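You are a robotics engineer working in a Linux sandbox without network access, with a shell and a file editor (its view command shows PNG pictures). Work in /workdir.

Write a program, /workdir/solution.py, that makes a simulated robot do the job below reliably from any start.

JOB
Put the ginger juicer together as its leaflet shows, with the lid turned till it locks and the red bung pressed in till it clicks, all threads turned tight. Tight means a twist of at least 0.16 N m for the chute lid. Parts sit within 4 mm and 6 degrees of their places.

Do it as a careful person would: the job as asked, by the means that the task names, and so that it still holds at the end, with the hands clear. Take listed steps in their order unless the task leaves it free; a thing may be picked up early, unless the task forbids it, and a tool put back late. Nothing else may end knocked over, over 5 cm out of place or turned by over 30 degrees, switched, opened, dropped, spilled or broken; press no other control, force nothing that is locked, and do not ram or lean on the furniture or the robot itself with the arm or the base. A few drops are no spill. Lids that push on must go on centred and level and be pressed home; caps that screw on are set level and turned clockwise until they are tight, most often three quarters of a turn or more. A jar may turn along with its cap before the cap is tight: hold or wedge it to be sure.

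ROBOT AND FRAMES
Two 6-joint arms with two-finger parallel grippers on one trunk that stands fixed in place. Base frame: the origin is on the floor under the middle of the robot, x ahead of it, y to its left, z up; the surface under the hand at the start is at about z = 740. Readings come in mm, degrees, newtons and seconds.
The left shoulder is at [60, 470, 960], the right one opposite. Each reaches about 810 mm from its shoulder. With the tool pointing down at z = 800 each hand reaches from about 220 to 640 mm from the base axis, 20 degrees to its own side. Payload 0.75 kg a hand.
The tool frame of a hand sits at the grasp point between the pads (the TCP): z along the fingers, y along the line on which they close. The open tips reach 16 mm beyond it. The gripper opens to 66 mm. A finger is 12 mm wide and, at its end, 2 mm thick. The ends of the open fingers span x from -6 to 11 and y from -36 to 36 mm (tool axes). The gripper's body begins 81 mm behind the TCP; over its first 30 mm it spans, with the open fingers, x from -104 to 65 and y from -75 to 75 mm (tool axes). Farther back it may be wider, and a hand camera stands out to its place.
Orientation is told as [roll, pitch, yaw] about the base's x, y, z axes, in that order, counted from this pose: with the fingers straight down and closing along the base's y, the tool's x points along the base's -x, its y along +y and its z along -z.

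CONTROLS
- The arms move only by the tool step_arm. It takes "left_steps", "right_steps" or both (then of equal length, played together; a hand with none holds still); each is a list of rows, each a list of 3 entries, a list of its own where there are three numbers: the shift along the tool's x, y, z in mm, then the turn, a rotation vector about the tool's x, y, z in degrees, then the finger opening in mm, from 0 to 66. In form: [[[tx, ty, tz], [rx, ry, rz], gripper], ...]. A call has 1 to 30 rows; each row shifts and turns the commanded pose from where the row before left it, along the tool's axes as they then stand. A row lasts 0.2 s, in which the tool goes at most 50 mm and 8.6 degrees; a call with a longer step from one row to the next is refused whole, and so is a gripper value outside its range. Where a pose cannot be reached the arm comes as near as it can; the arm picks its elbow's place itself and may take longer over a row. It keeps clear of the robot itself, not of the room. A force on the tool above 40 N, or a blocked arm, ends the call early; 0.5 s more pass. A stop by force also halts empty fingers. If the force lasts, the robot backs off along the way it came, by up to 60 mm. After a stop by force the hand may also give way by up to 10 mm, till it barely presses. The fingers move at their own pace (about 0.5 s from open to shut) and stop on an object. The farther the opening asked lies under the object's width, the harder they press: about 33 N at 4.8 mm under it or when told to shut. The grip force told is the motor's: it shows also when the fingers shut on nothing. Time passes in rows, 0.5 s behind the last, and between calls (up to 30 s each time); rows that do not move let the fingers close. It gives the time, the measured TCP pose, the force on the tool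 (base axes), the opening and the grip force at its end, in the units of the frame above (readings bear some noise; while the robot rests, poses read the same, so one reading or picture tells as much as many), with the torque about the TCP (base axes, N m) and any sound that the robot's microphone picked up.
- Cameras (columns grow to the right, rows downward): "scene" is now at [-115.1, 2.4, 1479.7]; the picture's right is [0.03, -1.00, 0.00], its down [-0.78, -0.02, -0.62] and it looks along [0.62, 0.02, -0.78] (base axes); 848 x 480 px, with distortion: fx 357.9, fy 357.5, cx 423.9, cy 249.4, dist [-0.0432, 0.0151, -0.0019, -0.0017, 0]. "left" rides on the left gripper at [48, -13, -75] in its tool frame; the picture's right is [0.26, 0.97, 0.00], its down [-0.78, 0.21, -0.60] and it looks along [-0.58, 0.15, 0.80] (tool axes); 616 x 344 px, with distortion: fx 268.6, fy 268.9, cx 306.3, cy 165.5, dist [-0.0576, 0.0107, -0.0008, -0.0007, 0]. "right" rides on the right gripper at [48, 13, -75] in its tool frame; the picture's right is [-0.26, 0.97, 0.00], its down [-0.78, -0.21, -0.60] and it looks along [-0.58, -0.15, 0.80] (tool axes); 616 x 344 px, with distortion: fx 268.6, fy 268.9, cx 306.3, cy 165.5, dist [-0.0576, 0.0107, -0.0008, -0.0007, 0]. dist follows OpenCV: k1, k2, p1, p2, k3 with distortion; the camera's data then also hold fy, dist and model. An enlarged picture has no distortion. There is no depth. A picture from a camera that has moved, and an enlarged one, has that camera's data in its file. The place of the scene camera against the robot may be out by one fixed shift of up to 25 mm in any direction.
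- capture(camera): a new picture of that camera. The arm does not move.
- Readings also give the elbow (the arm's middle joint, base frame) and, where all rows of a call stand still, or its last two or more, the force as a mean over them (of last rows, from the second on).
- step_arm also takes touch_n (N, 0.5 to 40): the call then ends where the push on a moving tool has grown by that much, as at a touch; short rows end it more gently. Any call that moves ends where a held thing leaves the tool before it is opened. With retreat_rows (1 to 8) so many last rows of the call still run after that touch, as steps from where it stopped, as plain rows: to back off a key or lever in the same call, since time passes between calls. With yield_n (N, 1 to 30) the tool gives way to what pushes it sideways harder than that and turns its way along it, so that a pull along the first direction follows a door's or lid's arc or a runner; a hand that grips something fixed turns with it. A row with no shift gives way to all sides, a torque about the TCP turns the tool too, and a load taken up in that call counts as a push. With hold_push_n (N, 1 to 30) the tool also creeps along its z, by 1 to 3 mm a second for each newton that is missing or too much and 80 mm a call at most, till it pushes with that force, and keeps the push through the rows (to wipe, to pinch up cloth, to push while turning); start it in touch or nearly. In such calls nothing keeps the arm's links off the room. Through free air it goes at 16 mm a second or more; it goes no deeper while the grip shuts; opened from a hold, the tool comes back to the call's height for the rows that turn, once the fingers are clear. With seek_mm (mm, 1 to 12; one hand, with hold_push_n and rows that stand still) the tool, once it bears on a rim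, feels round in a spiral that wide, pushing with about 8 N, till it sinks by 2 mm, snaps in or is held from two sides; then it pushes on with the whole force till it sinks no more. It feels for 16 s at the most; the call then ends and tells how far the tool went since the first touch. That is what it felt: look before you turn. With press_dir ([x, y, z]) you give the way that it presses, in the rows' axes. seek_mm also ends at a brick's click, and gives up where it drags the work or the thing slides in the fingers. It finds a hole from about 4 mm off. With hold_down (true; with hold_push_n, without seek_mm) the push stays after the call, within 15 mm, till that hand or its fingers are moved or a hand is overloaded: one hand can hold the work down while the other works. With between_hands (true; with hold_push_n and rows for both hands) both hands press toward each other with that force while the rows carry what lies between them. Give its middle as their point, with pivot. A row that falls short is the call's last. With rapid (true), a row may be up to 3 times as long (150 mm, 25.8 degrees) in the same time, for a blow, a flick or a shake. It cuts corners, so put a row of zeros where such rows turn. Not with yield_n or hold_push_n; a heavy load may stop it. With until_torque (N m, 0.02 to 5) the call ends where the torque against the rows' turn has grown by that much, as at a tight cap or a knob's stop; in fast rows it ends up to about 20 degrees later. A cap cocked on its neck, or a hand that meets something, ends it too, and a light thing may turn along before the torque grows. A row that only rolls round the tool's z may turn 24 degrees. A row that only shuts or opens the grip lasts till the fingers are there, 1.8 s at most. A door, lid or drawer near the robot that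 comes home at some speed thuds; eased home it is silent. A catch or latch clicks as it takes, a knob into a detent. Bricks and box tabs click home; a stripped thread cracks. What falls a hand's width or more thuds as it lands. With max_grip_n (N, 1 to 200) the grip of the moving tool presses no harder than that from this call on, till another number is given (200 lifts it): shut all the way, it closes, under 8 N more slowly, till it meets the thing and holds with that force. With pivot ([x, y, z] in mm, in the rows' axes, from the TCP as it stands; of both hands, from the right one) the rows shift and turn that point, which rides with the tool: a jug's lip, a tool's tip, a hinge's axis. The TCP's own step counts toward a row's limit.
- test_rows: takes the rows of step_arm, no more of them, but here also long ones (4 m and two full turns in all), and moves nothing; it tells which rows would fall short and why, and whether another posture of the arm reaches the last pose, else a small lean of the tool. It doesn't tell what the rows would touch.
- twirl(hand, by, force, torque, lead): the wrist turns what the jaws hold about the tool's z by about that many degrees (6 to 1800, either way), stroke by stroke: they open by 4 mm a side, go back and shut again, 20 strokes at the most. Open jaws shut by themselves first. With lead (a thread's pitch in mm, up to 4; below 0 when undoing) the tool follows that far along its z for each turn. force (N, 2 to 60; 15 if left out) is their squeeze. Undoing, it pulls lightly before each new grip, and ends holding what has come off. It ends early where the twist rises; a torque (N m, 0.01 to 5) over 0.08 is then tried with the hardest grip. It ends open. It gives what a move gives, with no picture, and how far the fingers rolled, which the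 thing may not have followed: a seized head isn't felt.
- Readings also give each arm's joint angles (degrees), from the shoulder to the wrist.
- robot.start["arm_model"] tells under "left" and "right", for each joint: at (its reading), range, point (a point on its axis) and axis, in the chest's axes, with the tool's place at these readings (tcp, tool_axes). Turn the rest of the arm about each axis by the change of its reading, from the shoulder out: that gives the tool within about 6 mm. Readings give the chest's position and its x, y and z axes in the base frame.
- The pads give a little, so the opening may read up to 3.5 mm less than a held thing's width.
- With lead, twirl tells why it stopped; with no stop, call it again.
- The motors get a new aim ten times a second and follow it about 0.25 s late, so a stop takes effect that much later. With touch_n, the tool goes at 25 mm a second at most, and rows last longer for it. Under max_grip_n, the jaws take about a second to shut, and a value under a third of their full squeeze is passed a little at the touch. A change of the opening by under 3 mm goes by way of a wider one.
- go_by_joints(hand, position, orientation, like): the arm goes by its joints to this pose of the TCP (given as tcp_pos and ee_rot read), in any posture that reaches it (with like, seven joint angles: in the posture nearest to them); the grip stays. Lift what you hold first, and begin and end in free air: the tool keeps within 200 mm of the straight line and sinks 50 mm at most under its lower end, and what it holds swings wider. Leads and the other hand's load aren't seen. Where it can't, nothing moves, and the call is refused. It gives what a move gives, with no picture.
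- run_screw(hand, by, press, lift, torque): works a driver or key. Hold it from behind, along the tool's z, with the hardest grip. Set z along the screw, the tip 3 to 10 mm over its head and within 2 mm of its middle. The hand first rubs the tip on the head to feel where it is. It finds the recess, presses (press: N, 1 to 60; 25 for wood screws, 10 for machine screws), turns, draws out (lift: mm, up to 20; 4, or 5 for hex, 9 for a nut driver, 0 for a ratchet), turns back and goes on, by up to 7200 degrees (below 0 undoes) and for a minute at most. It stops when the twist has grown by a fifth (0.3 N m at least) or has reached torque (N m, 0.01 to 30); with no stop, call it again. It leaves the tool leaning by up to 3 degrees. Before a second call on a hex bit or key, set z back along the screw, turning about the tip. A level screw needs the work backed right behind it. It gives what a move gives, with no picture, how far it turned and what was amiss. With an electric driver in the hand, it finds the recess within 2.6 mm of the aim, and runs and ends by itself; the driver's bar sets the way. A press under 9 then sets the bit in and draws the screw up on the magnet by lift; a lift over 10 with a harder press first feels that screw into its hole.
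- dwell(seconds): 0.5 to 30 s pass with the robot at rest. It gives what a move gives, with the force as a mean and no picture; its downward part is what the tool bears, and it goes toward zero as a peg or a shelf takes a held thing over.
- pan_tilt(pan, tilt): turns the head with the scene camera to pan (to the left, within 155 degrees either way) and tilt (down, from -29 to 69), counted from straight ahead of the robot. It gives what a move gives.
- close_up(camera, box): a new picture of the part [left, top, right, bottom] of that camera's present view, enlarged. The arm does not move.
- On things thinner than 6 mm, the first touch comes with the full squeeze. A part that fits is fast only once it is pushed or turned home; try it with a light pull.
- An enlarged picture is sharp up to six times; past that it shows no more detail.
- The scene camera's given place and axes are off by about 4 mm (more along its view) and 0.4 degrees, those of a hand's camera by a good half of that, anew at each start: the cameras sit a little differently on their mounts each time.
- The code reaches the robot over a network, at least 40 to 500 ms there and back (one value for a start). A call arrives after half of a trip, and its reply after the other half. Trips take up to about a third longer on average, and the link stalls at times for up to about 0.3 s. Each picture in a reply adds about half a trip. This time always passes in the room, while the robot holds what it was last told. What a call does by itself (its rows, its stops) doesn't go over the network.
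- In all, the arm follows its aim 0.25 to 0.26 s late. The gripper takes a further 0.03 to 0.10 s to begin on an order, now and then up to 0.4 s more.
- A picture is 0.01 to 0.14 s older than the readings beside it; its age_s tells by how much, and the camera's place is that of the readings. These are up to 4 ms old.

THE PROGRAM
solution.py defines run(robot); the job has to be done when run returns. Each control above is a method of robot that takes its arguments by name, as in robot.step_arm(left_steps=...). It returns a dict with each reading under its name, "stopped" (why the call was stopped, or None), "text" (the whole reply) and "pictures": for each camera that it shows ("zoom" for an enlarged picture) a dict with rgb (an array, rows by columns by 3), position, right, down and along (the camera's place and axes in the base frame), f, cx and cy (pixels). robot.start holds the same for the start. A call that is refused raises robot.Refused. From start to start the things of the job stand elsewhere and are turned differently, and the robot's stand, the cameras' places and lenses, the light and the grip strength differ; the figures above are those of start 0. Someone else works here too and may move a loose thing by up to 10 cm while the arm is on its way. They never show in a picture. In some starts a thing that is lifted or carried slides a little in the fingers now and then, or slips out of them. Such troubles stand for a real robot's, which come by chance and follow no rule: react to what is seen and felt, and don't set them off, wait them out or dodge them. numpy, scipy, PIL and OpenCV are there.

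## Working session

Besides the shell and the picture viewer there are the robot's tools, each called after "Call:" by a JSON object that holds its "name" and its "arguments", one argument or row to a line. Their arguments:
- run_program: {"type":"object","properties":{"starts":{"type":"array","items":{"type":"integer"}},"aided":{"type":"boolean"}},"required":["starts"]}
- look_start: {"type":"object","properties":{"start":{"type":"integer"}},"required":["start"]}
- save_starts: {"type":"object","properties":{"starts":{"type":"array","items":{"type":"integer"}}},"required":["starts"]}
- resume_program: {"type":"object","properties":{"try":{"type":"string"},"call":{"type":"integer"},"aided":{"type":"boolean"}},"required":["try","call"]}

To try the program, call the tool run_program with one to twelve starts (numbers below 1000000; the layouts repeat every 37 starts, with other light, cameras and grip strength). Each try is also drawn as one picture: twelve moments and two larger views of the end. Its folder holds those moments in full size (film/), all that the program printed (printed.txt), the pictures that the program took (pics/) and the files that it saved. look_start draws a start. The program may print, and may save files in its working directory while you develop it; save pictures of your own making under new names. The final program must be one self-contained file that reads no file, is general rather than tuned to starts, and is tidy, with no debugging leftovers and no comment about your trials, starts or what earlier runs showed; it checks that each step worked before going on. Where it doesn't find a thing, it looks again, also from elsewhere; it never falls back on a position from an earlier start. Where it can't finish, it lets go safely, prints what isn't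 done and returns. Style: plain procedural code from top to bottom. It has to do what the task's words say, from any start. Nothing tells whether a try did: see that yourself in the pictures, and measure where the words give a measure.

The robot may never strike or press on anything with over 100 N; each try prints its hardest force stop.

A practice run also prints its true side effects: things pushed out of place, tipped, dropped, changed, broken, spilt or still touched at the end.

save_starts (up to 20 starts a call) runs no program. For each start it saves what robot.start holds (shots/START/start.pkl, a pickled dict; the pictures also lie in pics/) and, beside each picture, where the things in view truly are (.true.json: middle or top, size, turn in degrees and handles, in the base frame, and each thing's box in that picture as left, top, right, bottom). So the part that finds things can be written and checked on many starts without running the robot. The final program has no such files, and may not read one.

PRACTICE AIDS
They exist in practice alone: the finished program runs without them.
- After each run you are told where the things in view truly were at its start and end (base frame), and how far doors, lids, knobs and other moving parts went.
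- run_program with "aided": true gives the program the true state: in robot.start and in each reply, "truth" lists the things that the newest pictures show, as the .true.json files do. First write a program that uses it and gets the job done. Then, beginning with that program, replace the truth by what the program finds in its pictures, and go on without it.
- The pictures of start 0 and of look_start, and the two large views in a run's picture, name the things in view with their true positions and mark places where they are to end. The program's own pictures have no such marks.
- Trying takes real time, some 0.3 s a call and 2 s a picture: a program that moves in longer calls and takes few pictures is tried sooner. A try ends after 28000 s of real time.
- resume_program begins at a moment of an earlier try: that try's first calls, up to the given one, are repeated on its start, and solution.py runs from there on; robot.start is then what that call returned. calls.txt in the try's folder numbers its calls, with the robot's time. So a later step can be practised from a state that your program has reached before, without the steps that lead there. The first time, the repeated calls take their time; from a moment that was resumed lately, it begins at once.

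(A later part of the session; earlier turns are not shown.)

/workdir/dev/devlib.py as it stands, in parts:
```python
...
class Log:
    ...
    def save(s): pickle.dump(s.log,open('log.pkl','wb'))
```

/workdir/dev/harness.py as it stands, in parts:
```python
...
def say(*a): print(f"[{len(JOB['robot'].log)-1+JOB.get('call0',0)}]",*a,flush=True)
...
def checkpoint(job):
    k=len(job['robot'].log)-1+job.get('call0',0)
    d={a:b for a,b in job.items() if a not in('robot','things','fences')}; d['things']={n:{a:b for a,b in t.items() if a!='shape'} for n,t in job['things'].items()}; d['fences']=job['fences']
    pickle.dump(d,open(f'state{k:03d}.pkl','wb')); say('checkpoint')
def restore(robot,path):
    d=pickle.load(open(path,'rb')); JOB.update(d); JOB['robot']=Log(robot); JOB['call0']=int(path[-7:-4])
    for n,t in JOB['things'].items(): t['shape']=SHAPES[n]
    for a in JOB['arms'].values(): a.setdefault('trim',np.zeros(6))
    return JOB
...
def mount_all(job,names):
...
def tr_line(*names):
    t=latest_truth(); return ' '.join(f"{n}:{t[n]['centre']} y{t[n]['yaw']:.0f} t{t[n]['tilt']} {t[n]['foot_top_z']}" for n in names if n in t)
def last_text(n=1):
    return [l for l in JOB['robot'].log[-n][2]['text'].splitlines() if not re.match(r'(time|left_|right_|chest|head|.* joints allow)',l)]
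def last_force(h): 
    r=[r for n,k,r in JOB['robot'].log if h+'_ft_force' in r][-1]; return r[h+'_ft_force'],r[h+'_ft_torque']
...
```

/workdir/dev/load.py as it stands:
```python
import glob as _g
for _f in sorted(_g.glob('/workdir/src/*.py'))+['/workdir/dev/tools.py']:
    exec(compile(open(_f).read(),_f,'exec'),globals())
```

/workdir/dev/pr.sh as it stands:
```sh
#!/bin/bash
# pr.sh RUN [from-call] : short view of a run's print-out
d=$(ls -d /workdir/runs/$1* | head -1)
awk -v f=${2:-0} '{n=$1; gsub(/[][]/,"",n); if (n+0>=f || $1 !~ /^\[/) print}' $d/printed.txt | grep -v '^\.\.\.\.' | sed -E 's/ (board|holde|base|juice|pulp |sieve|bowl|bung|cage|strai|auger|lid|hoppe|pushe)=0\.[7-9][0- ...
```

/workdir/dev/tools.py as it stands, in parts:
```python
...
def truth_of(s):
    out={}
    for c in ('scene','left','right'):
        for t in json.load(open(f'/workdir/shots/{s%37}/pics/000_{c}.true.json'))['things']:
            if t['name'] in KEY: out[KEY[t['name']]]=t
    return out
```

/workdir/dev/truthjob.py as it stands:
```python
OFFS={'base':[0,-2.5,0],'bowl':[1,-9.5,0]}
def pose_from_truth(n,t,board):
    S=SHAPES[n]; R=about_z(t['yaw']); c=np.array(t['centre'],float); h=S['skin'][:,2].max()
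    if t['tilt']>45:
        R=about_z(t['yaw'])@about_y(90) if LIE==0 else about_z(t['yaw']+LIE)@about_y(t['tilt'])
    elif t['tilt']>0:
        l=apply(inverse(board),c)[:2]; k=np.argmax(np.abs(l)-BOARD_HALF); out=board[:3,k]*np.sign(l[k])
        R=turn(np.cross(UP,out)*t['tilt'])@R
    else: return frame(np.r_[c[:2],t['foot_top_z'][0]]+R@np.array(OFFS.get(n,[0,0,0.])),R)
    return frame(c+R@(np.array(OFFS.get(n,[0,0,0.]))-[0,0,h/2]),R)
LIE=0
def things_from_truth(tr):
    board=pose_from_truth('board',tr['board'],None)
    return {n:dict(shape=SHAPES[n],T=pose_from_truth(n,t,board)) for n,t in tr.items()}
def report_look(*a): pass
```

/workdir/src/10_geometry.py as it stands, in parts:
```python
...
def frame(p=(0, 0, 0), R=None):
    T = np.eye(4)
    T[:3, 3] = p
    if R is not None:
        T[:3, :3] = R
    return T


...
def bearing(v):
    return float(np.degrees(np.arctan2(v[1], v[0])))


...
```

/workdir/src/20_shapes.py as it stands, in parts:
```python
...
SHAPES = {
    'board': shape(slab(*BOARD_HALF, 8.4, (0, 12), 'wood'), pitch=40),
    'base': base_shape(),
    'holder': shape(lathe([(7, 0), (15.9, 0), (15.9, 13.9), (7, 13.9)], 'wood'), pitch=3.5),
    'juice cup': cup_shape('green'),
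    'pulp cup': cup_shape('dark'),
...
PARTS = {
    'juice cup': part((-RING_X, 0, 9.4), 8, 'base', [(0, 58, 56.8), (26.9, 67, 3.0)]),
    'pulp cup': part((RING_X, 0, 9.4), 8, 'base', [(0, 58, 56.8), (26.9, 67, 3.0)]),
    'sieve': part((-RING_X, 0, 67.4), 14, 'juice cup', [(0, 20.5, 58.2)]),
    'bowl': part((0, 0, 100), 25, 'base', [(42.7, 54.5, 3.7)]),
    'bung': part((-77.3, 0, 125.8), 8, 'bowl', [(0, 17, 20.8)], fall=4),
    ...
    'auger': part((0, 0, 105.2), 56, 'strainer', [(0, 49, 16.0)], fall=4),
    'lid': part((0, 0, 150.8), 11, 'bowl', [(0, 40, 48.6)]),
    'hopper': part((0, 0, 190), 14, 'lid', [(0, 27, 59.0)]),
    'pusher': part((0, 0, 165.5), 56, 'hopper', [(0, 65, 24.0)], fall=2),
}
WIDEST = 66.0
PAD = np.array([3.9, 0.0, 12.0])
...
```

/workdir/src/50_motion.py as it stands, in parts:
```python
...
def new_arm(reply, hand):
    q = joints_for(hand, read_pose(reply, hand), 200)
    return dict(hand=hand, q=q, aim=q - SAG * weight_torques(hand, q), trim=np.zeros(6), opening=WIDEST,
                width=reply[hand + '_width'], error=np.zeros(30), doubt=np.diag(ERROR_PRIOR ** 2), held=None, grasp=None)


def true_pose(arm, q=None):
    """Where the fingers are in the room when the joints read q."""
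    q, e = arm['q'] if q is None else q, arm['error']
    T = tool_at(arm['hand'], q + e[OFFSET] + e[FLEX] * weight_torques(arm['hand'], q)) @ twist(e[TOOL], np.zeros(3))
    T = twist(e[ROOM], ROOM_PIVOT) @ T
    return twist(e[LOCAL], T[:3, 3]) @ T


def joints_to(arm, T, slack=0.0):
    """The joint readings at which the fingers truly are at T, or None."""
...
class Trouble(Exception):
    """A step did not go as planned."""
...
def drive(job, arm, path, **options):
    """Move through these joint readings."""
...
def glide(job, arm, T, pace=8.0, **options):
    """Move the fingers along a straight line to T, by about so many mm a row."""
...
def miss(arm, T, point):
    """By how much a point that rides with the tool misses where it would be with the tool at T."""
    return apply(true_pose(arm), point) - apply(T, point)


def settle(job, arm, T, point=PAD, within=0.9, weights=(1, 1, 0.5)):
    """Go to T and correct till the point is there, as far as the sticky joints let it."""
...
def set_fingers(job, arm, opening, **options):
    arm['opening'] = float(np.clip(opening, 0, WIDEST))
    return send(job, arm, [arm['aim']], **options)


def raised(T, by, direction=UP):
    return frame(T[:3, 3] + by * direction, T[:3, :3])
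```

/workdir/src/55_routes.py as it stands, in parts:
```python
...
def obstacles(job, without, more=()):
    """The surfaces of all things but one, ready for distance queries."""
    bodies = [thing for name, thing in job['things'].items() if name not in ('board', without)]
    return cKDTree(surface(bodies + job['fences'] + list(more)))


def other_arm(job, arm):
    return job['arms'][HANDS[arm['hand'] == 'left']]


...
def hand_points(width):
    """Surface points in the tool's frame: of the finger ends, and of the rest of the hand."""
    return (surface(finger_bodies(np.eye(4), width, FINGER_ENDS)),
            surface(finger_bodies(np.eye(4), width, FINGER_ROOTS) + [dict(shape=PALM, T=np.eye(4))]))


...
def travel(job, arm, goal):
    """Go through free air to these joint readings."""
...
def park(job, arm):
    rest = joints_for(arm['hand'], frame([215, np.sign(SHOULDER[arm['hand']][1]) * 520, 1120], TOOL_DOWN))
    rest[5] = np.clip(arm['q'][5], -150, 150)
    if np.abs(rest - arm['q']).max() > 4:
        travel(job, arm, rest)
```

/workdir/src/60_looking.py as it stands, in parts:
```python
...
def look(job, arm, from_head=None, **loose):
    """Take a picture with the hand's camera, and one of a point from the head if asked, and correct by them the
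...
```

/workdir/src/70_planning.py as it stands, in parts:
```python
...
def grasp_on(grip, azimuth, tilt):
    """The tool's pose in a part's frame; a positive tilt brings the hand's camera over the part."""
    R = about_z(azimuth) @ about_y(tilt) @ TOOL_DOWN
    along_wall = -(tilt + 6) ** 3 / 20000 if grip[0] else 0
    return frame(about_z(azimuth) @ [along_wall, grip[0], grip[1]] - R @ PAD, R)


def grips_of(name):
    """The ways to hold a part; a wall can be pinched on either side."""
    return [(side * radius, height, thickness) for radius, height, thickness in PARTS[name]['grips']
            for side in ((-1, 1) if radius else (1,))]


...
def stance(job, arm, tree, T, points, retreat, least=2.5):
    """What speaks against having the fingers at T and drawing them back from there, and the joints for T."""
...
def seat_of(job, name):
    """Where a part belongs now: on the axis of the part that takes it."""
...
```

```bash
cd /workdir; sed -i "s/'lid': part((0, 0, 150.8), 11,/'lid': part((0, 0, 156), 6,/" src/20_shapes.py
cat >> src/85_fastening.py <<'E'


# ---------------------------------------------------------------- turning the lid

def plan_strokes(job):
    """The arm, tilt and azimuths for the longest easy clockwise stroke around the lid's chute."""
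    tree, points, grip = obstacles(job, 'lid'), hand_points(WIDEST), grips_of('lid')[0]
    best = (0.0, None)
    for arm in job['arms'].values():
        for tilt in (-60, -52, -44, -36, -28, 44, 57):
            outward = bearing(job['things']['lid']['T'][:3, 3] - SHOULDER[arm['hand']]) + (180 if tilt > 0 else 0)
            arc, worth, before = [], 0.0, None
            for azimuth in outward + np.arange(55, -56, -5):
                T = frame(job['things']['lid']['T'][:3, 3]) @ grasp_on(grip, azimuth, tilt)
                cost, q = stance(job, arm, tree, T, points, 25 * UP)
                if cost > 2.2 or (arc and np.abs(q - before).max() > 20):
                    arc, worth = [], 0.0
                if cost <= 2.2:
                    arc, worth, before = arc + [azimuth], worth + 1 / (1 + cost) / (1 + (tilt / 80) ** 2), q
                    if worth > best[0]:
                        best = (worth, (arm, tilt, arc[0], arc[-1]))
    if best[1] is None or best[1][2] - best[1][3] < 15:
        raise Trouble('no hand can turn the lid')
    return best[1]


def circle(job, arm, pose_at, start, end, step=4.0, **options):
    """Move the fingers through the poses for the azimuths from start to end."""
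    path = [joints_to(arm, pose_at(a), 5) for a in np.linspace(start, end, 2 + int(abs(end - start) / step))[1:]]
    if any(q is None for q in path):
        raise Trouble('a turn is out of reach')
    return drive(job, arm, path, **options)
E
cat > dev/plan_lid.py <<'E'
exec(open('/workdir/dev/load.py').read()); exec(open('/workdir/dev/truthjob.py').read())
for s in (2,0,3,4,5,8,11,19,24,28,29):
    st=pickle.load(open(f'/workdir/shots/{s}/start.pkl','rb')); tr=truth_of(s)
    job=dict(things=things_from_truth(tr),mounted=[],fences=[],arms={h:new_arm(st,h) for h in HANDS})
    for n in list(PARTS)[:9]: job['things'][n]=dict(shape=SHAPES[n],T=seat_of(job,n)); job['mounted'].append(n)
    a,t,a0,a1=plan_strokes(job); print(s,a['hand'],t,round(a0),round(a0-a1))
E
python3 dev/plan_lid.py
cat > solution.py <<'E'
exec(open('/workdir/dev/harness.py').read())
def run(robot):
    job=restore(robot,'/workdir/runs/021_start2/state266.pkl'); job['stop']=None; things=job['things']
    try:
        mount_all(job,['lid']); say(tr_line('bowl','lid'))
        arm,tilt,a0,a1=plan_strokes(job); say(arm['hand'],tilt,a0,a1); park(job,other_arm(job,arm))
        grip=grips_of('lid')[0]
        def at(a,h=0): return frame(things['lid']['T'][:3,3]+h*UP)@grasp_on(grip,a,tilt)
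        arm['opening']=WIDEST
        travel(job,arm,joints_to(arm,at(a0,35),4)); look(job,arm,base=0.3,lid=0.7)
        settle(job,arm,at(a0,22),within=2); glide(job,arm,at(a0)); checkpoint(job)
        for k in range(3):
            look(job,arm,base=0.3,lid=0.7); settle(job,arm,at(a0),within=1.2)
            set_fingers(job,arm,0,max_grip_n=12); say('grip',arm['width'],last_text())
            for b0,b1 in ((a0,(a0+a1)/2),((a0+a1)/2,a1)):
                circle(job,arm,lambda a:at(a,-1.5),b0,b1); say(last_force(arm['hand']),last_text(),miss(arm,at(b1),PAD))
                look(job,arm); say(tr_line('base','bowl','lid'))
            set_fingers(job,arm,WIDEST); circle(job,arm,at,a1,a0,7); checkpoint(job)
    finally:
        job['robot'].save(); print(job['sounds']); print('.'*1500)
E
```

```text
2 right -44 87 90
0 left -28 10 110
3 left -44 13 100
4 left -44 -3 70
5 left -44 19 100
8 left -44 11 90
11 left -44 8 90
19 left -28 17 110
24 right -44 85 90
28 left -44 -5 70
29 left -52 -2 80
```

Call:
{"name": "resume_program", "arguments": {
  "try": "021_start2",
  "call": 266,
  "aided": true
}}

```text
start 2: the program ran to its end; ended at 471 s after 64 calls; force stops 0; side effects: none; picture: runs/024_start2/film.png
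truly, at the start (base frame, mm): juicer base middle [552.0, -24.0, 816.0], turned -54.0 degrees; juice cup middle [580.0, -243.0, 788.0], turned -91.0 degrees; froth sieve middle [459.0, -425.0, 752.0], turned -145.0 degrees; pulp cup middle [360.0, -202.0, 788.0], turned 94.0 degrees; juicing bowl middle [603.0, 246.0, 783.0], turned 6.0 degrees; wiper cage middle [421.0, 349.0, 777.0], turned -36.0 degrees; strainer screen middle [404.0, 195.0, 779.0], turned 46.0 degrees; juicer auger middle [289.0, 371.0, 773.0], turned -167.0 degrees; feed hopper middle [328.0, -30.0, 768.0], turned 110.0 degrees; ginger pusher middle [308.0, -274.0, 791.0], turned 76.0 degrees; spout bung middle [353.0, -341.0, 769.0], turned -91.0 degrees; chute lid middle [574.0, -360.0, 778.0], turned 84.0 degrees; juicer prep board middle [472.0, -17.0, 746.0], turned -91.0 degrees; bung holder middle [353.0, -341.0, 759.0], turned -91.0 degrees
truly, at the end (base frame, mm): juicer base middle [552.0, -24.0, 816.0], turned -54.0 degrees; juice cup middle [493.0, 56.0, 798.0], turned -55.0 degrees; froth sieve middle [494.0, 56.0, 832.0], turned -40.0 degrees; pulp cup middle [608.0, -106.0, 798.0], turned -8.0 degrees; juicing bowl middle [557.0, -17.0, 883.0], turned -57.0 degrees; wiper cage middle [548.0, -23.0, 882.0], turned 34.0 degrees; strainer screen middle [548.0, -23.0, 884.0], turned -70.0 degrees; feed hopper middle [328.0, -30.0, 768.0], turned 110.0 degrees; ginger pusher middle [308.0, -274.0, 791.0], turned 76.0 degrees; spout bung middle [507.0, 41.0, 889.0], turned 79.0 degrees; chute lid middle [549.0, -24.0, 931.0], turned 4.0 degrees; juicer prep board middle [472.0, -17.0, 746.0], turned -91.0 degrees; juicer leaflet middle [829.0, 27.0, 873.0], turned -93.0 degrees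; bung holder middle [353.0, -341.0, 759.0], turned -91.0 degrees
ook r bung=0.79/24 lid=0.92/231 board=0.94/31 all=0.91/286 shift [-1.1 -0.9  0.6 -0.1 -0.2  0. ]  lid: est-true [-1.2 -1.4  1.1] tilt 0.5/0 foot 905.0
[323]   nudge [ 0.54  0.6  -0.16] [-0.   -0.13  0.25  0.03 -0.11 -0.03]
[324] grip 48.3 []
[325] ([17.9, 14.2, 0.3], [-0.02, 0.3, 0.39]) [] [ 0.51  0.84 -4.06]
[326] look r bowl=0.29/17 lid=0.88/227 board=1.00/18 all=0.82/272 shift [ 0.8 -0.6  1.   0.1  0.1  0.2]  lid: est-true [-0.2 -2.4  1.1] tilt 0.5/0 foot 905.0
[326] base:[552.0, -24.0, 816.0] y-54 t0 [752.0, 880.0] bowl:[557.0, -17.0, 883.0] y-57 t0 [852.0, 914.0] lid:[549.0, -23.0, 931.0] y4 t0 [905.0, 957.0]
[327] ([-14.6, -20.8, -4.6], [0.13, -0.22, 0.38]) [] [-0.32  0.29 -2.38]
[328] look r lid=0.92/223 all=0.93/232 shift [ 1.6 -0.7  0.7  0.4 -0.1 -0.4]  lid: est-true [-0.2 -2.4  1.1] tilt 0.5/0 foot 905.0
[328] base:[552.0, -24.0, 816.0] y-54 t0 [752.0, 880.0] bowl:[557.0, -17.0, 883.0] y-57 t0 [852.0, 914.0] lid:[549.0, -23.0, 931.0] y4 t0 [905.0, 958.0]
[330] checkpoint
[]
.......................................................................................................................................................................................................................................................................................................................................................................................................................................................................................................................................................................................................................................................................................................................................................................................................................................................................................................................................................................................................................................................................................................................................................................................................................................................................................................................................................................................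.....................................................................................................................................................................
```

```bash
cd /workdir; dev/pr.sh 024_start2 280| grep -v 'nudge\|REFUSED'
```

```text
[282] look r bowl=0.66/193 cage=0.38/192 strai=0.45/84 all=0.75/1452 shift [-0.2 0.1 -0.5 0. -0.2 0.1] lid: est-true [-1. -0.1 -0.5] tilt 0.3/1 foot 930.0
[283] hover miss [-0.66 0.53 -0.69]
[285] look r cage=0.23/138 strai=0.40/50 all=0.77/1275 shift [0.1 -0. -0. 0. 0. 0.] lid: est-true [0. -0. -0.] tilt 0.2/0 foot 920.0
[288] hover miss [-0.47 0.76 -1.17]
[290] look r strai=0.57/47 all=0.81/460 shift [0.2 0.1 0.4 0. 0. -0.] lid: est-true [-0.4 0. 0.4] tilt 0.2/0 foot 912.0
[290] seat miss [-0.6 -1.01 3.79]
[294] look r juice=0.65/34 cage=0.28/130 strai=0.44/32 auger=0.68/198 all=0.80/2071 shift [-0.3 0.4 -0.6 -0. -0.1 0.1] lid: est-true [-0.5 0.1 0.2] tilt 0.3/0 foot 908.0
[294] checkpoint
[294] bowl:[556.0, -17.0, 883.0] y-55 t0 [852.0, 914.0] lid:[549.0, -24.0, 934.0] y-175 t0 [908.0, 960.0]
[294] right -44 82.38947633789272 -2.6105236621072834
[297] look r all=0.95/227 shift [-1.5 0.6 -0.4 -0.2 0.2 0.2] lid: est-true [-0.3 -0.5 0.1] tilt 0.1/0 foot 908.0
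[300] checkpoint
[301] look r all=0.89/273 shift [0.1 0.5 0.7 0.1 0. -0.] lid: est-true [-0.4 -0.7 -0.] tilt 0.2/0 foot 908.0
[303] grip 47.4 []
[304] ([15.3, 12.8, -0.4], [-0.05, 0.18, 0.01]) [] [0.93 -0.39 -0.05]
[305] look r all=0.86/250 shift [-0.9 -0.1 0.5 0.2 -0.1 0.1] lid: est-true [-1.4 -1.7 -0.] tilt 0.2/0 foot 907.0
[305] base:[552.0, -24.0, 816.0] y-54 t0 [752.0, 880.0] bowl:[557.0, -17.0, 883.0] y-56 t0 [852.0, 914.0] lid:[550.0, -23.0, 934.0] y143 t0 [907.0, 960.0]
[306] ([-15.8, -19.5, -0.9], [0.16, -0.05, 0.18]) [] [0.39 0.3 -0.43]
[307] look r all=0.92/230 shift [-0.9 -0.7 1.3 0.4 -0.6 -0.4] lid: est-true [-2.4 -1.7 1.] tilt 0.2/1 foot 907.0
[307] base:[552.0, -24.0, 816.0] y-54 t0 [752.0, 880.0] bowl:[558.0, -17.0, 883.0] y-56 t1 [852.0, 915.0] lid:[551.0, -23.0, 933.0] y101 t1 [907.0, 960.0]
[309] checkpoint
[310] look r all=0.91/285 shift [-2. -0.7 0.1 -0.2 -0.1 0.1] lid: est-true [-1.4 -1. 0.2] tilt 0.4/0 foot 907.0
[315] grip 47.7 []
[316] ([11.5, 9.8, 0.0], [0.01, 0.12, 0.0]) [] [1.73 0.24 -0.31]
[317] look r all=0.86/244 shift [-1.1 0.1 1.1 0.1 -0.2 0.1] lid: est-true [-2.4 -1. 1.2] tilt 0.4/0 foot 906.0
[317] base:[552.0, -24.0, 816.0] y-54 t0 [752.0, 880.0] bowl:[558.0, -17.0, 883.0] y-56 t0 [852.0, 914.0] lid:[551.0, -24.0, 932.0] y58 t0 [906.0, 958.0]
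[318] ([-15.8, -18.5, 1.0], [0.31, -0.01, 0.35]) [] [0.69 1.15 -0.21]
[319] look r all=0.92/224 shift [-0.4 -1.1 1.4 0.7 -0.4 -0.3] lid: est-true [-2.4 -2. 1.2] tilt 0.4/1 foot 905.0
[319] base:[552.0, -24.0, 816.0] y-54 t0 [752.0, 880.0] bowl:[558.0, -17.0, 883.0] y-56 t1 [851.0, 915.0] lid:[551.0, -23.0, 932.0] y16 t1 [905.0, 959.0]
[321] checkpoint
[322] look r all=0.91/286 shift [-1.1 -0.9 0.6 -0.1 -0.2 0.] lid: est-true [-1.2 -1.4 1.1] tilt 0.5/0 foot 905.0
[324] grip 48.3 []
[325] ([17.9, 14.2, 0.3], [-0.02, 0.3, 0.39]) [] [0.51 0.84 -4.06]
[326] look r bowl=0.29/17 all=0.82/272 shift [0.8 -0.6 1. 0.1 0.1 0.2] lid: est-true [-0.2 -2.4 1.1] tilt 0.5/0 foot 905.0
[326] base:[552.0, -24.0, 816.0] y-54 t0 [752.0, 880.0] bowl:[557.0, -17.0, 883.0] y-57 t0 [852.0, 914.0] lid:[549.0, -23.0, 931.0] y4 t0 [905.0, 957.0]
[327] ([-14.6, -20.8, -4.6], [0.13, -0.22, 0.38]) [] [-0.32 0.29 -2.38]
[328] look r all=0.93/232 shift [1.6 -0.7 0.7 0.4 -0.1 -0.4] lid: est-true [-0.2 -2.4 1.1] tilt 0.5/0 foot 905.0
[328] base:[552.0, -24.0, 816.0] y-54 t0 [752.0, 880.0] bowl:[557.0, -17.0, 883.0] y-57 t0 [852.0, 914.0] lid:[549.0, -23.0, 931.0] y4 t0 [905.0, 958.0]
[330] checkpoint
```

```bash
cd /workdir
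python3 - <<'E'
from PIL import Image
import glob
f=sorted(glob.glob('/workdir/runs/024_start2/pics/*.png')); print([x.split('/')[-1] for x in f])
g=[x for x in f if 'right' in x][-10:]
ims=[Image.open(x) for x in (g[0],g[1],g[2],g[3],g[7],g[8])]
M=Image.new('RGB',(616*3,344*2))
for i,im in enumerate(ims): M.paste(im,(i%3*616,i//3*344))
M.save('/tmp/m.png')
E
cat > solution.py <<'E'
exec(open('/workdir/dev/harness.py').read())
def run(robot):
    job=restore(robot,'/workdir/runs/024_start2/state330.pkl'); job['stop']=None; things=job['things']
    try:
        arm,tilt,a0,a1=plan_strokes(job); grip=grips_of('lid')[0]; a1=a0-45
        def at(a,h=0): return frame(things['lid']['T'][:3,3]+h*UP)@grasp_on(grip,a,tilt)
        for g in (4,8,12,16,22,200):
            look(job,arm,base=0.3,lid=0.7); settle(job,arm,at(a0),within=1.2)
            r=set_fingers(job,arm,0,max_grip_n=g); say('grip',g,arm['width'],r['right_finger_force'],last_text())
            for b0,b1 in ((a0,a0-15),(a0-15,a0-30),(a0-30,a1)):
                circle(job,arm,lambda a:at(a,-1.5),b0,b1); say(last_force(arm['hand']),last_text(),miss(arm,at(b1),PAD))
            look(job,arm); say(tr_line('base','bowl','lid'))
            set_fingers(job,arm,WIDEST); circle(job,arm,at,a1,a0,7)
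    finally:
        job['robot'].save(); print(job['sounds']); print('.'*1500)
E
```

```text
['309_zoom.png', '315_right.png', '317_right.png', '322_right.png', '325_right.png', '326_zoom.png', '328_right.png', '329_zoom.png', '335_right.png', '338_right.png', '339_zoom.png', '342_right.png', '346_right.png', '351_right.png', '353_right.png', '356_right.png', '363_right.png', '365_right.png', '369_right.png', '373_right.png', '375_right.png']
```

View /tmp/m.png

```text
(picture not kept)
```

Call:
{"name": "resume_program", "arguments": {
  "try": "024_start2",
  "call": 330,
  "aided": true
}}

```text
start 2: the program ran to its end; ended at 536 s after 54 calls; force stops 0; side effects: none; picture: runs/025_start2/film.png
truly, at the start (base frame, mm): juicer base middle [552.0, -24.0, 816.0], turned -54.0 degrees; juice cup middle [580.0, -243.0, 788.0], turned -91.0 degrees; froth sieve middle [459.0, -425.0, 752.0], turned -145.0 degrees; pulp cup middle [360.0, -202.0, 788.0], turned 94.0 degrees; juicing bowl middle [603.0, 246.0, 783.0], turned 6.0 degrees; wiper cage middle [421.0, 349.0, 777.0], turned -36.0 degrees; strainer screen middle [404.0, 195.0, 779.0], turned 46.0 degrees; juicer auger middle [289.0, 371.0, 773.0], turned -167.0 degrees; feed hopper middle [328.0, -30.0, 768.0], turned 110.0 degrees; ginger pusher middle [308.0, -274.0, 791.0], turned 76.0 degrees; spout bung middle [353.0, -341.0, 769.0], turned -91.0 degrees; chute lid middle [574.0, -360.0, 778.0], turned 84.0 degrees; juicer prep board middle [472.0, -17.0, 746.0], turned -91.0 degrees; bung holder middle [353.0, -341.0, 759.0], turned -91.0 degrees
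truly, at the end (base frame, mm): juicer base middle [552.0, -24.0, 816.0], turned -54.0 degrees; juice cup middle [493.0, 56.0, 798.0], turned -55.0 degrees; froth sieve middle [494.0, 56.0, 832.0], turned -40.0 degrees; pulp cup middle [608.0, -106.0, 798.0], turned -8.0 degrees; juicing bowl middle [556.0, -18.0, 883.0], turned -56.0 degrees; wiper cage middle [548.0, -24.0, 882.0], turned 34.0 degrees; strainer screen middle [548.0, -25.0, 884.0], turned -69.0 degrees; juicer auger middle [549.0, -25.0, 885.0], turned 6.0 degrees; feed hopper middle [328.0, -30.0, 768.0], turned 110.0 degrees; ginger pusher middle [308.0, -274.0, 791.0], turned 76.0 degrees; spout bung middle [506.0, 40.0, 889.0], turned 79.0 degrees; chute lid middle [549.0, -24.0, 931.0], turned 4.0 degrees; juicer prep board middle [472.0, -17.0, 746.0], turned -91.0 degrees; juicer leaflet middle [829.0, 27.0, 873.0], turned -93.0 degrees; bung holder middle [353.0, -341.0, 759.0], turned -91.0 degrees
5  0.2]  lid: est-true [ 0.5 -2.4 -0.8] tilt 0.3/1 foot 905.0
[373] base:[552.0, -24.0, 816.0] y-54 t0 [752.0, 880.0] bowl:[556.0, -17.0, 884.0] y-57 t1 [851.0, 916.0] lid:[548.0, -23.0, 932.0] y4 t1 [905.0, 959.0]
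[376] look r bung=0.92/24 lid=0.90/233 board=0.96/26 all=0.91/283 shift [-0.3 -0.3 -0.1 -0.1 -0.1 -0.1]  lid: est-true [-0.5 -1.2  0.2] tilt 0.3/0 foot 905.0
[377]   nudge [-0.93  0.13 -0.01] [-0.01  0.09 -0.18 -0.05  0.08  0.15]
[378] grip 200 47.2 27.3 []
[379] ([19.9, 11.9, -0.4], [-0.01, 0.2, 0.76]) [] [-0.67  1.78  0.06]
[380] ([18.6, 13.6, -0.2], [-0.05, 0.29, 0.26]) [] [ 0.24  0.48 -0.44]
[381] ([-6.6, -7.0, -8.7], [0.19, -0.14, 0.61]) [] [-1.87  1.03  0.59]
[382] look r bowl=0.42/19 lid=0.85/221 board=0.79/19 all=0.82/266 shift [ 2.3 -1.1 -1.1  0.5  1.  -0.1]  lid: est-true [ 1.5 -2.2 -0.8] tilt 0.3/1 foot 905.0
[382] base:[552.0, -24.0, 816.0] y-54 t0 [752.0, 880.0] bowl:[556.0, -17.0, 884.0] y-57 t1 [851.0, 918.0] lid:[547.0, -23.0, 932.0] y4 t1 [905.0, 960.0]
[]
............................................................................................................................................................................................................................................................................................................................................................................................................................................................................................................................................................................................................................................................................................................................................................................................................................................................................................................................................................................................................................................................................................................................................................................................................................................................................................................................................................................................................................................................................................................................................................
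```

```bash
cd /workdir; dev/pr.sh 025_start2 280| grep -v 'nudge\|REFUSED\|look'
```

```text
[333] grip 4 47.8 3.8 []
[334] ([19.4, 12.4, -0.3], [0.01, 0.26, 0.31]) [] [0.25 0.84 -0.51]
[335] ([-8.6, -5.9, -0.4], [0.0, -0.32, -0.08]) ['stopped in row 4 (right hand): the held thing left the tool; the commanded pose is now the measured one'] [-0.15 0.84 -0.74]
[336] ([-4.7, -4.3, -2.2], [0.17, -0.19, 0.16]) [] [0.12 0.23 -2.18]
[337] base:[552.0, -24.0, 816.0] y-54 t0 [752.0, 880.0] bowl:[556.0, -18.0, 883.0] y-57 t0 [852.0, 914.0] lid:[549.0, -24.0, 931.0] y4 t0 [905.0, 957.0]
[342] grip 8 47.7 7.5 []
[343] ([21.9, 13.7, -0.1], [0.02, 0.24, 0.44]) [] [0.06 0.15 -2.04]
[344] ([18.0, 12.7, 0.0], [-0.06, 0.28, 0.17]) [] [-0.05 -0.38 -1.67]
[345] ([-1.6, -1.5, -2.3], [0.28, -0.1, 0.27]) [] [-0.63 -0.5 -0.73]
[346] base:[552.0, -24.0, 816.0] y-54 t0 [752.0, 880.0] bowl:[556.0, -18.0, 883.0] y-57 t0 [852.0, 914.0] lid:[549.0, -24.0, 931.0] y4 t0 [905.0, 957.0]
[351] grip 12 47.4 10.7 []
[352] ([19.2, 11.7, 0.0], [-0.01, 0.22, 0.43]) [] [0.34 0.25 -0.35]
[353] ([17.9, 11.7, 0.5], [-0.03, 0.26, 0.2]) [] [0.26 0.17 -0.39]
[354] ([1.4, 0.6, -6.7], [0.29, -0.03, 0.41]) [] [-0.29 0.31 -0.01]
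[355] base:[552.0, -24.0, 816.0] y-54 t0 [752.0, 880.0] bowl:[556.0, -17.0, 883.0] y-57 t0 [852.0, 915.0] lid:[549.0, -23.0, 931.0] y4 t0 [905.0, 958.0]
[360] grip 16 47.4 16.5 []
[361] ([20.5, 12.0, -1.4], [-0.05, 0.29, 0.67]) [] [-0.93 1.52 0.45]
[362] ([17.6, 12.4, -0.9], [-0.07, 0.26, 0.28]) [] [0.21 0.55 0.25]
[363] ([1.2, -0.6, -7.5], [0.29, -0.14, 0.46]) [] [-0.98 1.22 0.87]
[364] base:[552.0, -24.0, 816.0] y-54 t0 [752.0, 880.0] bowl:[556.0, -17.0, 884.0] y-57 t1 [851.0, 917.0] lid:[548.0, -23.0, 932.0] y4 t1 [905.0, 959.0]
[369] grip 22 47.2 21.3 []
[370] ([20.3, 13.0, 1.0], [-0.01, 0.19, 0.67]) [] [-1.01 1.35 0.68]
[371] ([13.5, 9.3, -1.9], [0.05, 0.1, 0.2]) [] [-0.5 0.34 0.19]
[372] ([4.7, 2.2, -5.1], [-0.07, 0.25, 0.46]) [] [-0.98 0.81 0.03]
[373] base:[552.0, -24.0, 816.0] y-54 t0 [752.0, 880.0] bowl:[556.0, -17.0, 884.0] y-57 t1 [851.0, 916.0] lid:[548.0, -23.0, 932.0] y4 t1 [905.0, 959.0]
[378] grip 200 47.2 27.3 []
[379] ([19.9, 11.9, -0.4], [-0.01, 0.2, 0.76]) [] [-0.67 1.78 0.06]
[380] ([18.6, 13.6, -0.2], [-0.05, 0.29, 0.26]) [] [0.24 0.48 -0.44]
[381] ([-6.6, -7.0, -8.7], [0.19, -0.14, 0.61]) [] [-1.87 1.03 0.59]
[382] base:[552.0, -24.0, 816.0] y-54 t0 [752.0, 880.0] bowl:[556.0, -17.0, 884.0] y-57 t1 [851.0, 918.0] lid:[547.0, -23.0, 932.0] y4 t1 [905.0, 960.0]
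```

```bash
cd /workdir
sed -i "s/'hopper': part((0, 0, 190), 14/'hopper': part((0, 0, 192.3), 14/; s/'pusher': part((0, 0, 165.5), 56/'pusher': part((0, 0, 167.7), 56/" src/20_shapes.py
cat > solution.py <<'E'
exec(open('/workdir/dev/harness.py').read())
def run(robot):
    job=restore(robot,'/workdir/runs/024_start2/state330.pkl'); job['stop']=None; things=job['things']
    try:
        arm=job['arms']['right']; set_fingers(job,arm,66,max_grip_n=200); glide(job,arm,raised(true_pose(arm),30))
        for n in ('hopper','pusher'): mount_all(job,[n]); say(tr_line('lid','hopper','pusher'))
        for a in job['arms'].values(): park(job,a)
    finally:
        job['robot'].save(); print(job['sounds']); print('.'*1500)
E
```

```text
(no output)
```

Call:
{"name": "resume_program", "arguments": {
  "try": "024_start2",
  "call": 330,
  "aided": true
}}

```text
start 2: the program ran to its end; ended at 560 s after 57 calls; force stops 0; side effects: none; picture: runs/026_start2/film.png
truly, at the start (base frame, mm): juicer base middle [552.0, -24.0, 816.0], turned -54.0 degrees; juice cup middle [580.0, -243.0, 788.0], turned -91.0 degrees; froth sieve middle [459.0, -425.0, 752.0], turned -145.0 degrees; pulp cup middle [360.0, -202.0, 788.0], turned 94.0 degrees; juicing bowl middle [603.0, 246.0, 783.0], turned 6.0 degrees; wiper cage middle [421.0, 349.0, 777.0], turned -36.0 degrees; strainer screen middle [404.0, 195.0, 779.0], turned 46.0 degrees; juicer auger middle [289.0, 371.0, 773.0], turned -167.0 degrees; feed hopper middle [328.0, -30.0, 768.0], turned 110.0 degrees; ginger pusher middle [308.0, -274.0, 791.0], turned 76.0 degrees; spout bung middle [353.0, -341.0, 769.0], turned -91.0 degrees; chute lid middle [574.0, -360.0, 778.0], turned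 84.0 degrees; juicer prep board middle [472.0, -17.0, 746.0], turned -91.0 degrees; bung holder middle [353.0, -341.0, 759.0], turned -91.0 degrees
truly, at the end (base frame, mm): juicer base middle [552.0, -24.0, 816.0], turned -54.0 degrees; juice cup middle [493.0, 56.0, 798.0], turned -55.0 degrees; froth sieve middle [494.0, 56.0, 832.0], turned -40.0 degrees; pulp cup middle [608.0, -106.0, 798.0], turned -8.0 degrees; juicing bowl middle [557.0, -17.0, 883.0], turned -57.0 degrees; wiper cage middle [548.0, -23.0, 882.0], turned 34.0 degrees; strainer screen middle [548.0, -23.0, 884.0], turned -70.0 degrees; feed hopper middle [550.0, -24.0, 957.0], turned 36.0 degrees; ginger pusher middle [550.0, -25.0, 956.0], turned -174.0 degrees; spout bung middle [507.0, 41.0, 889.0], turned 79.0 degrees; chute lid middle [549.0, -24.0, 931.0], turned 4.0 degrees; bung holder middle [353.0, -341.0, 759.0], turned -91.0 degrees
06]
[377] hover miss [-0.22 -0.42  0.51]
[379] look r base=0.89/63 juice=0.65/31 sieve=0.74/19 pulp =0.88/26 hoppe=0.98/49 pushe=0.96/81 lid=0.95/40 board=1.00/40 all=0.89/273 shift [-0.1  0.1 -0.5 -0.  -0.1  0. ]  pusher: est-true [-1.  -0.   0.3] tilt 0.5/0 foot 972.0
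[379] entry miss [ 1.04 -0.34  5.58]
[381] look r base=0.98/41 pulp =1.00/39 hoppe=0.81/88 pushe=0.95/81 lid=0.72/39 board=0.98/42 all=0.87/266 shift [ 0.1  0.1 -0.4  0.1 -0.1 -0.1]  pusher: est-true [-1.1 -0.4  1.2] tilt 0.3/0 foot 923.0
[381] seat miss [-0.5  -0.95  2.51]
[385] look r base=0.81/238 juice=0.67/45 sieve=0.82/50 pulp =0.96/99 bowl=0.64/151 cage=0.29/121 hoppe=0.89/231 pushe=0.94/201 bung=0.55/97 lid=0.82/234 board=0.81/57 all=0.77/1524 shift [-0.4  0.3 -0.2 -0.1 -0.1  0.1]  pusher: est-true [-1.1 -0.5  1.6] tilt 0.2/0 foot 917.0
[385] checkpoint
[385] lid:[549.0, -24.0, 931.0] y4 t0 [905.0, 957.0] hopper:[550.0, -24.0, 957.0] y36 t0 [941.0, 973.0] pusher:[550.0, -25.0, 956.0] y-174 t0 [917.0, 995.0]
[]
............................................................................................................................................................................................................................................................................................................................................................................................................................................................................................................................................................................................................................................................................................................................................................................................................................................................................................................................................................................................................................................................................................................................................................................................................................................................................................................................................................................................................................................................................................................................................................
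```

```bash
cd /workdir; dev/pr.sh 026_start2 280| grep -v 'nudge'
```

```text
[332] checkpoint
[332] PLAN hopper right (0, 27, 59.0) 37 0.8 
[335] look r all=0.93/216 shift [0.1 -0.1 -0. -0.2 0.1 -0.2] hopper: est-true [-0.5 0.3 0.] tilt 0.0/0 foot 752.0
[337] look r all=0.91/211 shift [0. 0. 0. -0. 0.1 0.] hopper: est-true [-0.5 0.3 -0.] tilt 0.0/0 foot 752.0
[340] take miss [0.69 0.42 -0.64]
[341] width 57.9
[343] look r shift [0. 0. 0. 0. 0. 0.] hopper: est-true [0.1 0.3 -0.6] tilt 0.1/0 foot 780.0
[346] look r bowl=0.58/179 cage=0.32/122 bung=0.43/91 all=0.72/1485 shift [0.3 0.5 -0.3 0.1 -0.1 -0.] hopper: est-true [-0.3 0.2 -0.1] tilt 0.6/0 foot 977.0
[348] hover miss [0.6 0.06 -0.75]
[350] look r bowl=0.59/177 cage=0.26/122 auger=0.67/173 bung=0.53/113 all=0.72/1467 shift [0. 0.3 -0.1 0. 0. 0.] hopper: est-true [-0.1 -0.5 0.4] tilt 0.2/0 foot 964.0
[352] hover miss [0.31 -0.24 1.68]
[354] look r auger=0.54/171 bung=0.60/58 all=0.72/534 shift [0.3 0.2 0.1 0. 0.1 0.] hopper: est-true [-0.1 -0.7 0.5] tilt 0.3/0 foot 945.0
[354] seat miss [1.64 -1.04 1.18]
[358] look r bowl=0.65/223 cage=0.29/122 auger=0.63/170 bung=0.57/189 board=0.50/56 all=0.74/2069 shift [-0.6 0. 0.1 -0.1 -0.2 0.] hopper: est-true [-0.7 -0.6 1.4] tilt 0.4/0 foot 941.0
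[358] checkpoint
[358] lid:[549.0, -24.0, 931.0] y4 t0 [905.0, 957.0] hopper:[550.0, -24.0, 957.0] y36 t0 [941.0, 973.0] pusher:[308.0, -274.0, 791.0] y76 t0 [752.0, 830.0]
[358] checkpoint
[358] PLAN pusher right (0, 65, 24.0) 44 0.9 
[361] look r all=0.91/289 shift [0.4 -1.1 0.1 -0.2 0. -0.1] pusher: est-true [0.1 0.3 0.] tilt 0.0/0 foot 752.0
[363] look r all=0.90/267 shift [-0.1 -0.2 0.3 0.1 -0.1 0.1] pusher: est-true [0. 0.2 0.] tilt 0.0/0 foot 752.0
[365] take miss [0.25 -0.62 -0.61]
[366] width 22.6
[368] look r all=0.89/142 shift [-0.5 -0.3 1.1 0. -0.2 0.1] pusher: est-true [-1.3 -0.2 1.] tilt 0.1/0 foot 781.0
[371] look r bowl=0.56/119 cage=0.26/58 bung=0.63/89 all=0.75/1169 shift [-0.1 0.7 -0.2 0. -0.2 -0.] pusher: est-true [-1.7 0.1 1.1] tilt 0.6/1 foot 994.0
[372] hover miss [0.85 0.97 -1.42]
[374] look r juice=0.65/40 bowl=0.56/107 cage=0.24/58 bung=0.57/84 all=0.75/1077 shift [0.1 0.5 -0.1 -0. -0.1 0.] pusher: est-true [-0.4 -0.2 0.2] tilt 0.4/0 foot 980.0
[377] hover miss [-0.22 -0.42 0.51]
[379] look r juice=0.65/31 all=0.89/273 shift [-0.1 0.1 -0.5 -0. -0.1 0.] pusher: est-true [-1. -0. 0.3] tilt 0.5/0 foot 972.0
[379] entry miss [1.04 -0.34 5.58]
[381] look r all=0.87/266 shift [0.1 0.1 -0.4 0.1 -0.1 -0.1] pusher: est-true [-1.1 -0.4 1.2] tilt 0.3/0 foot 923.0
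[381] seat miss [-0.5 -0.95 2.51]
[385] look r juice=0.67/45 bowl=0.64/151 cage=0.29/121 bung=0.55/97 all=0.77/1524 shift [-0.4 0.3 -0.2 -0.1 -0.1 0.1] pusher: est-true [-1.1 -0.5 1.6] tilt 0.2/0 foot 917.0
[385] checkpoint
[385] lid:[549.0, -24.0, 931.0] y4 t0 [905.0, 957.0] hopper:[550.0, -24.0, 957.0] y36 t0 [941.0, 973.0] pusher:[550.0, -25.0, 956.0] y-174 t0 [917.0, 995.0]
```

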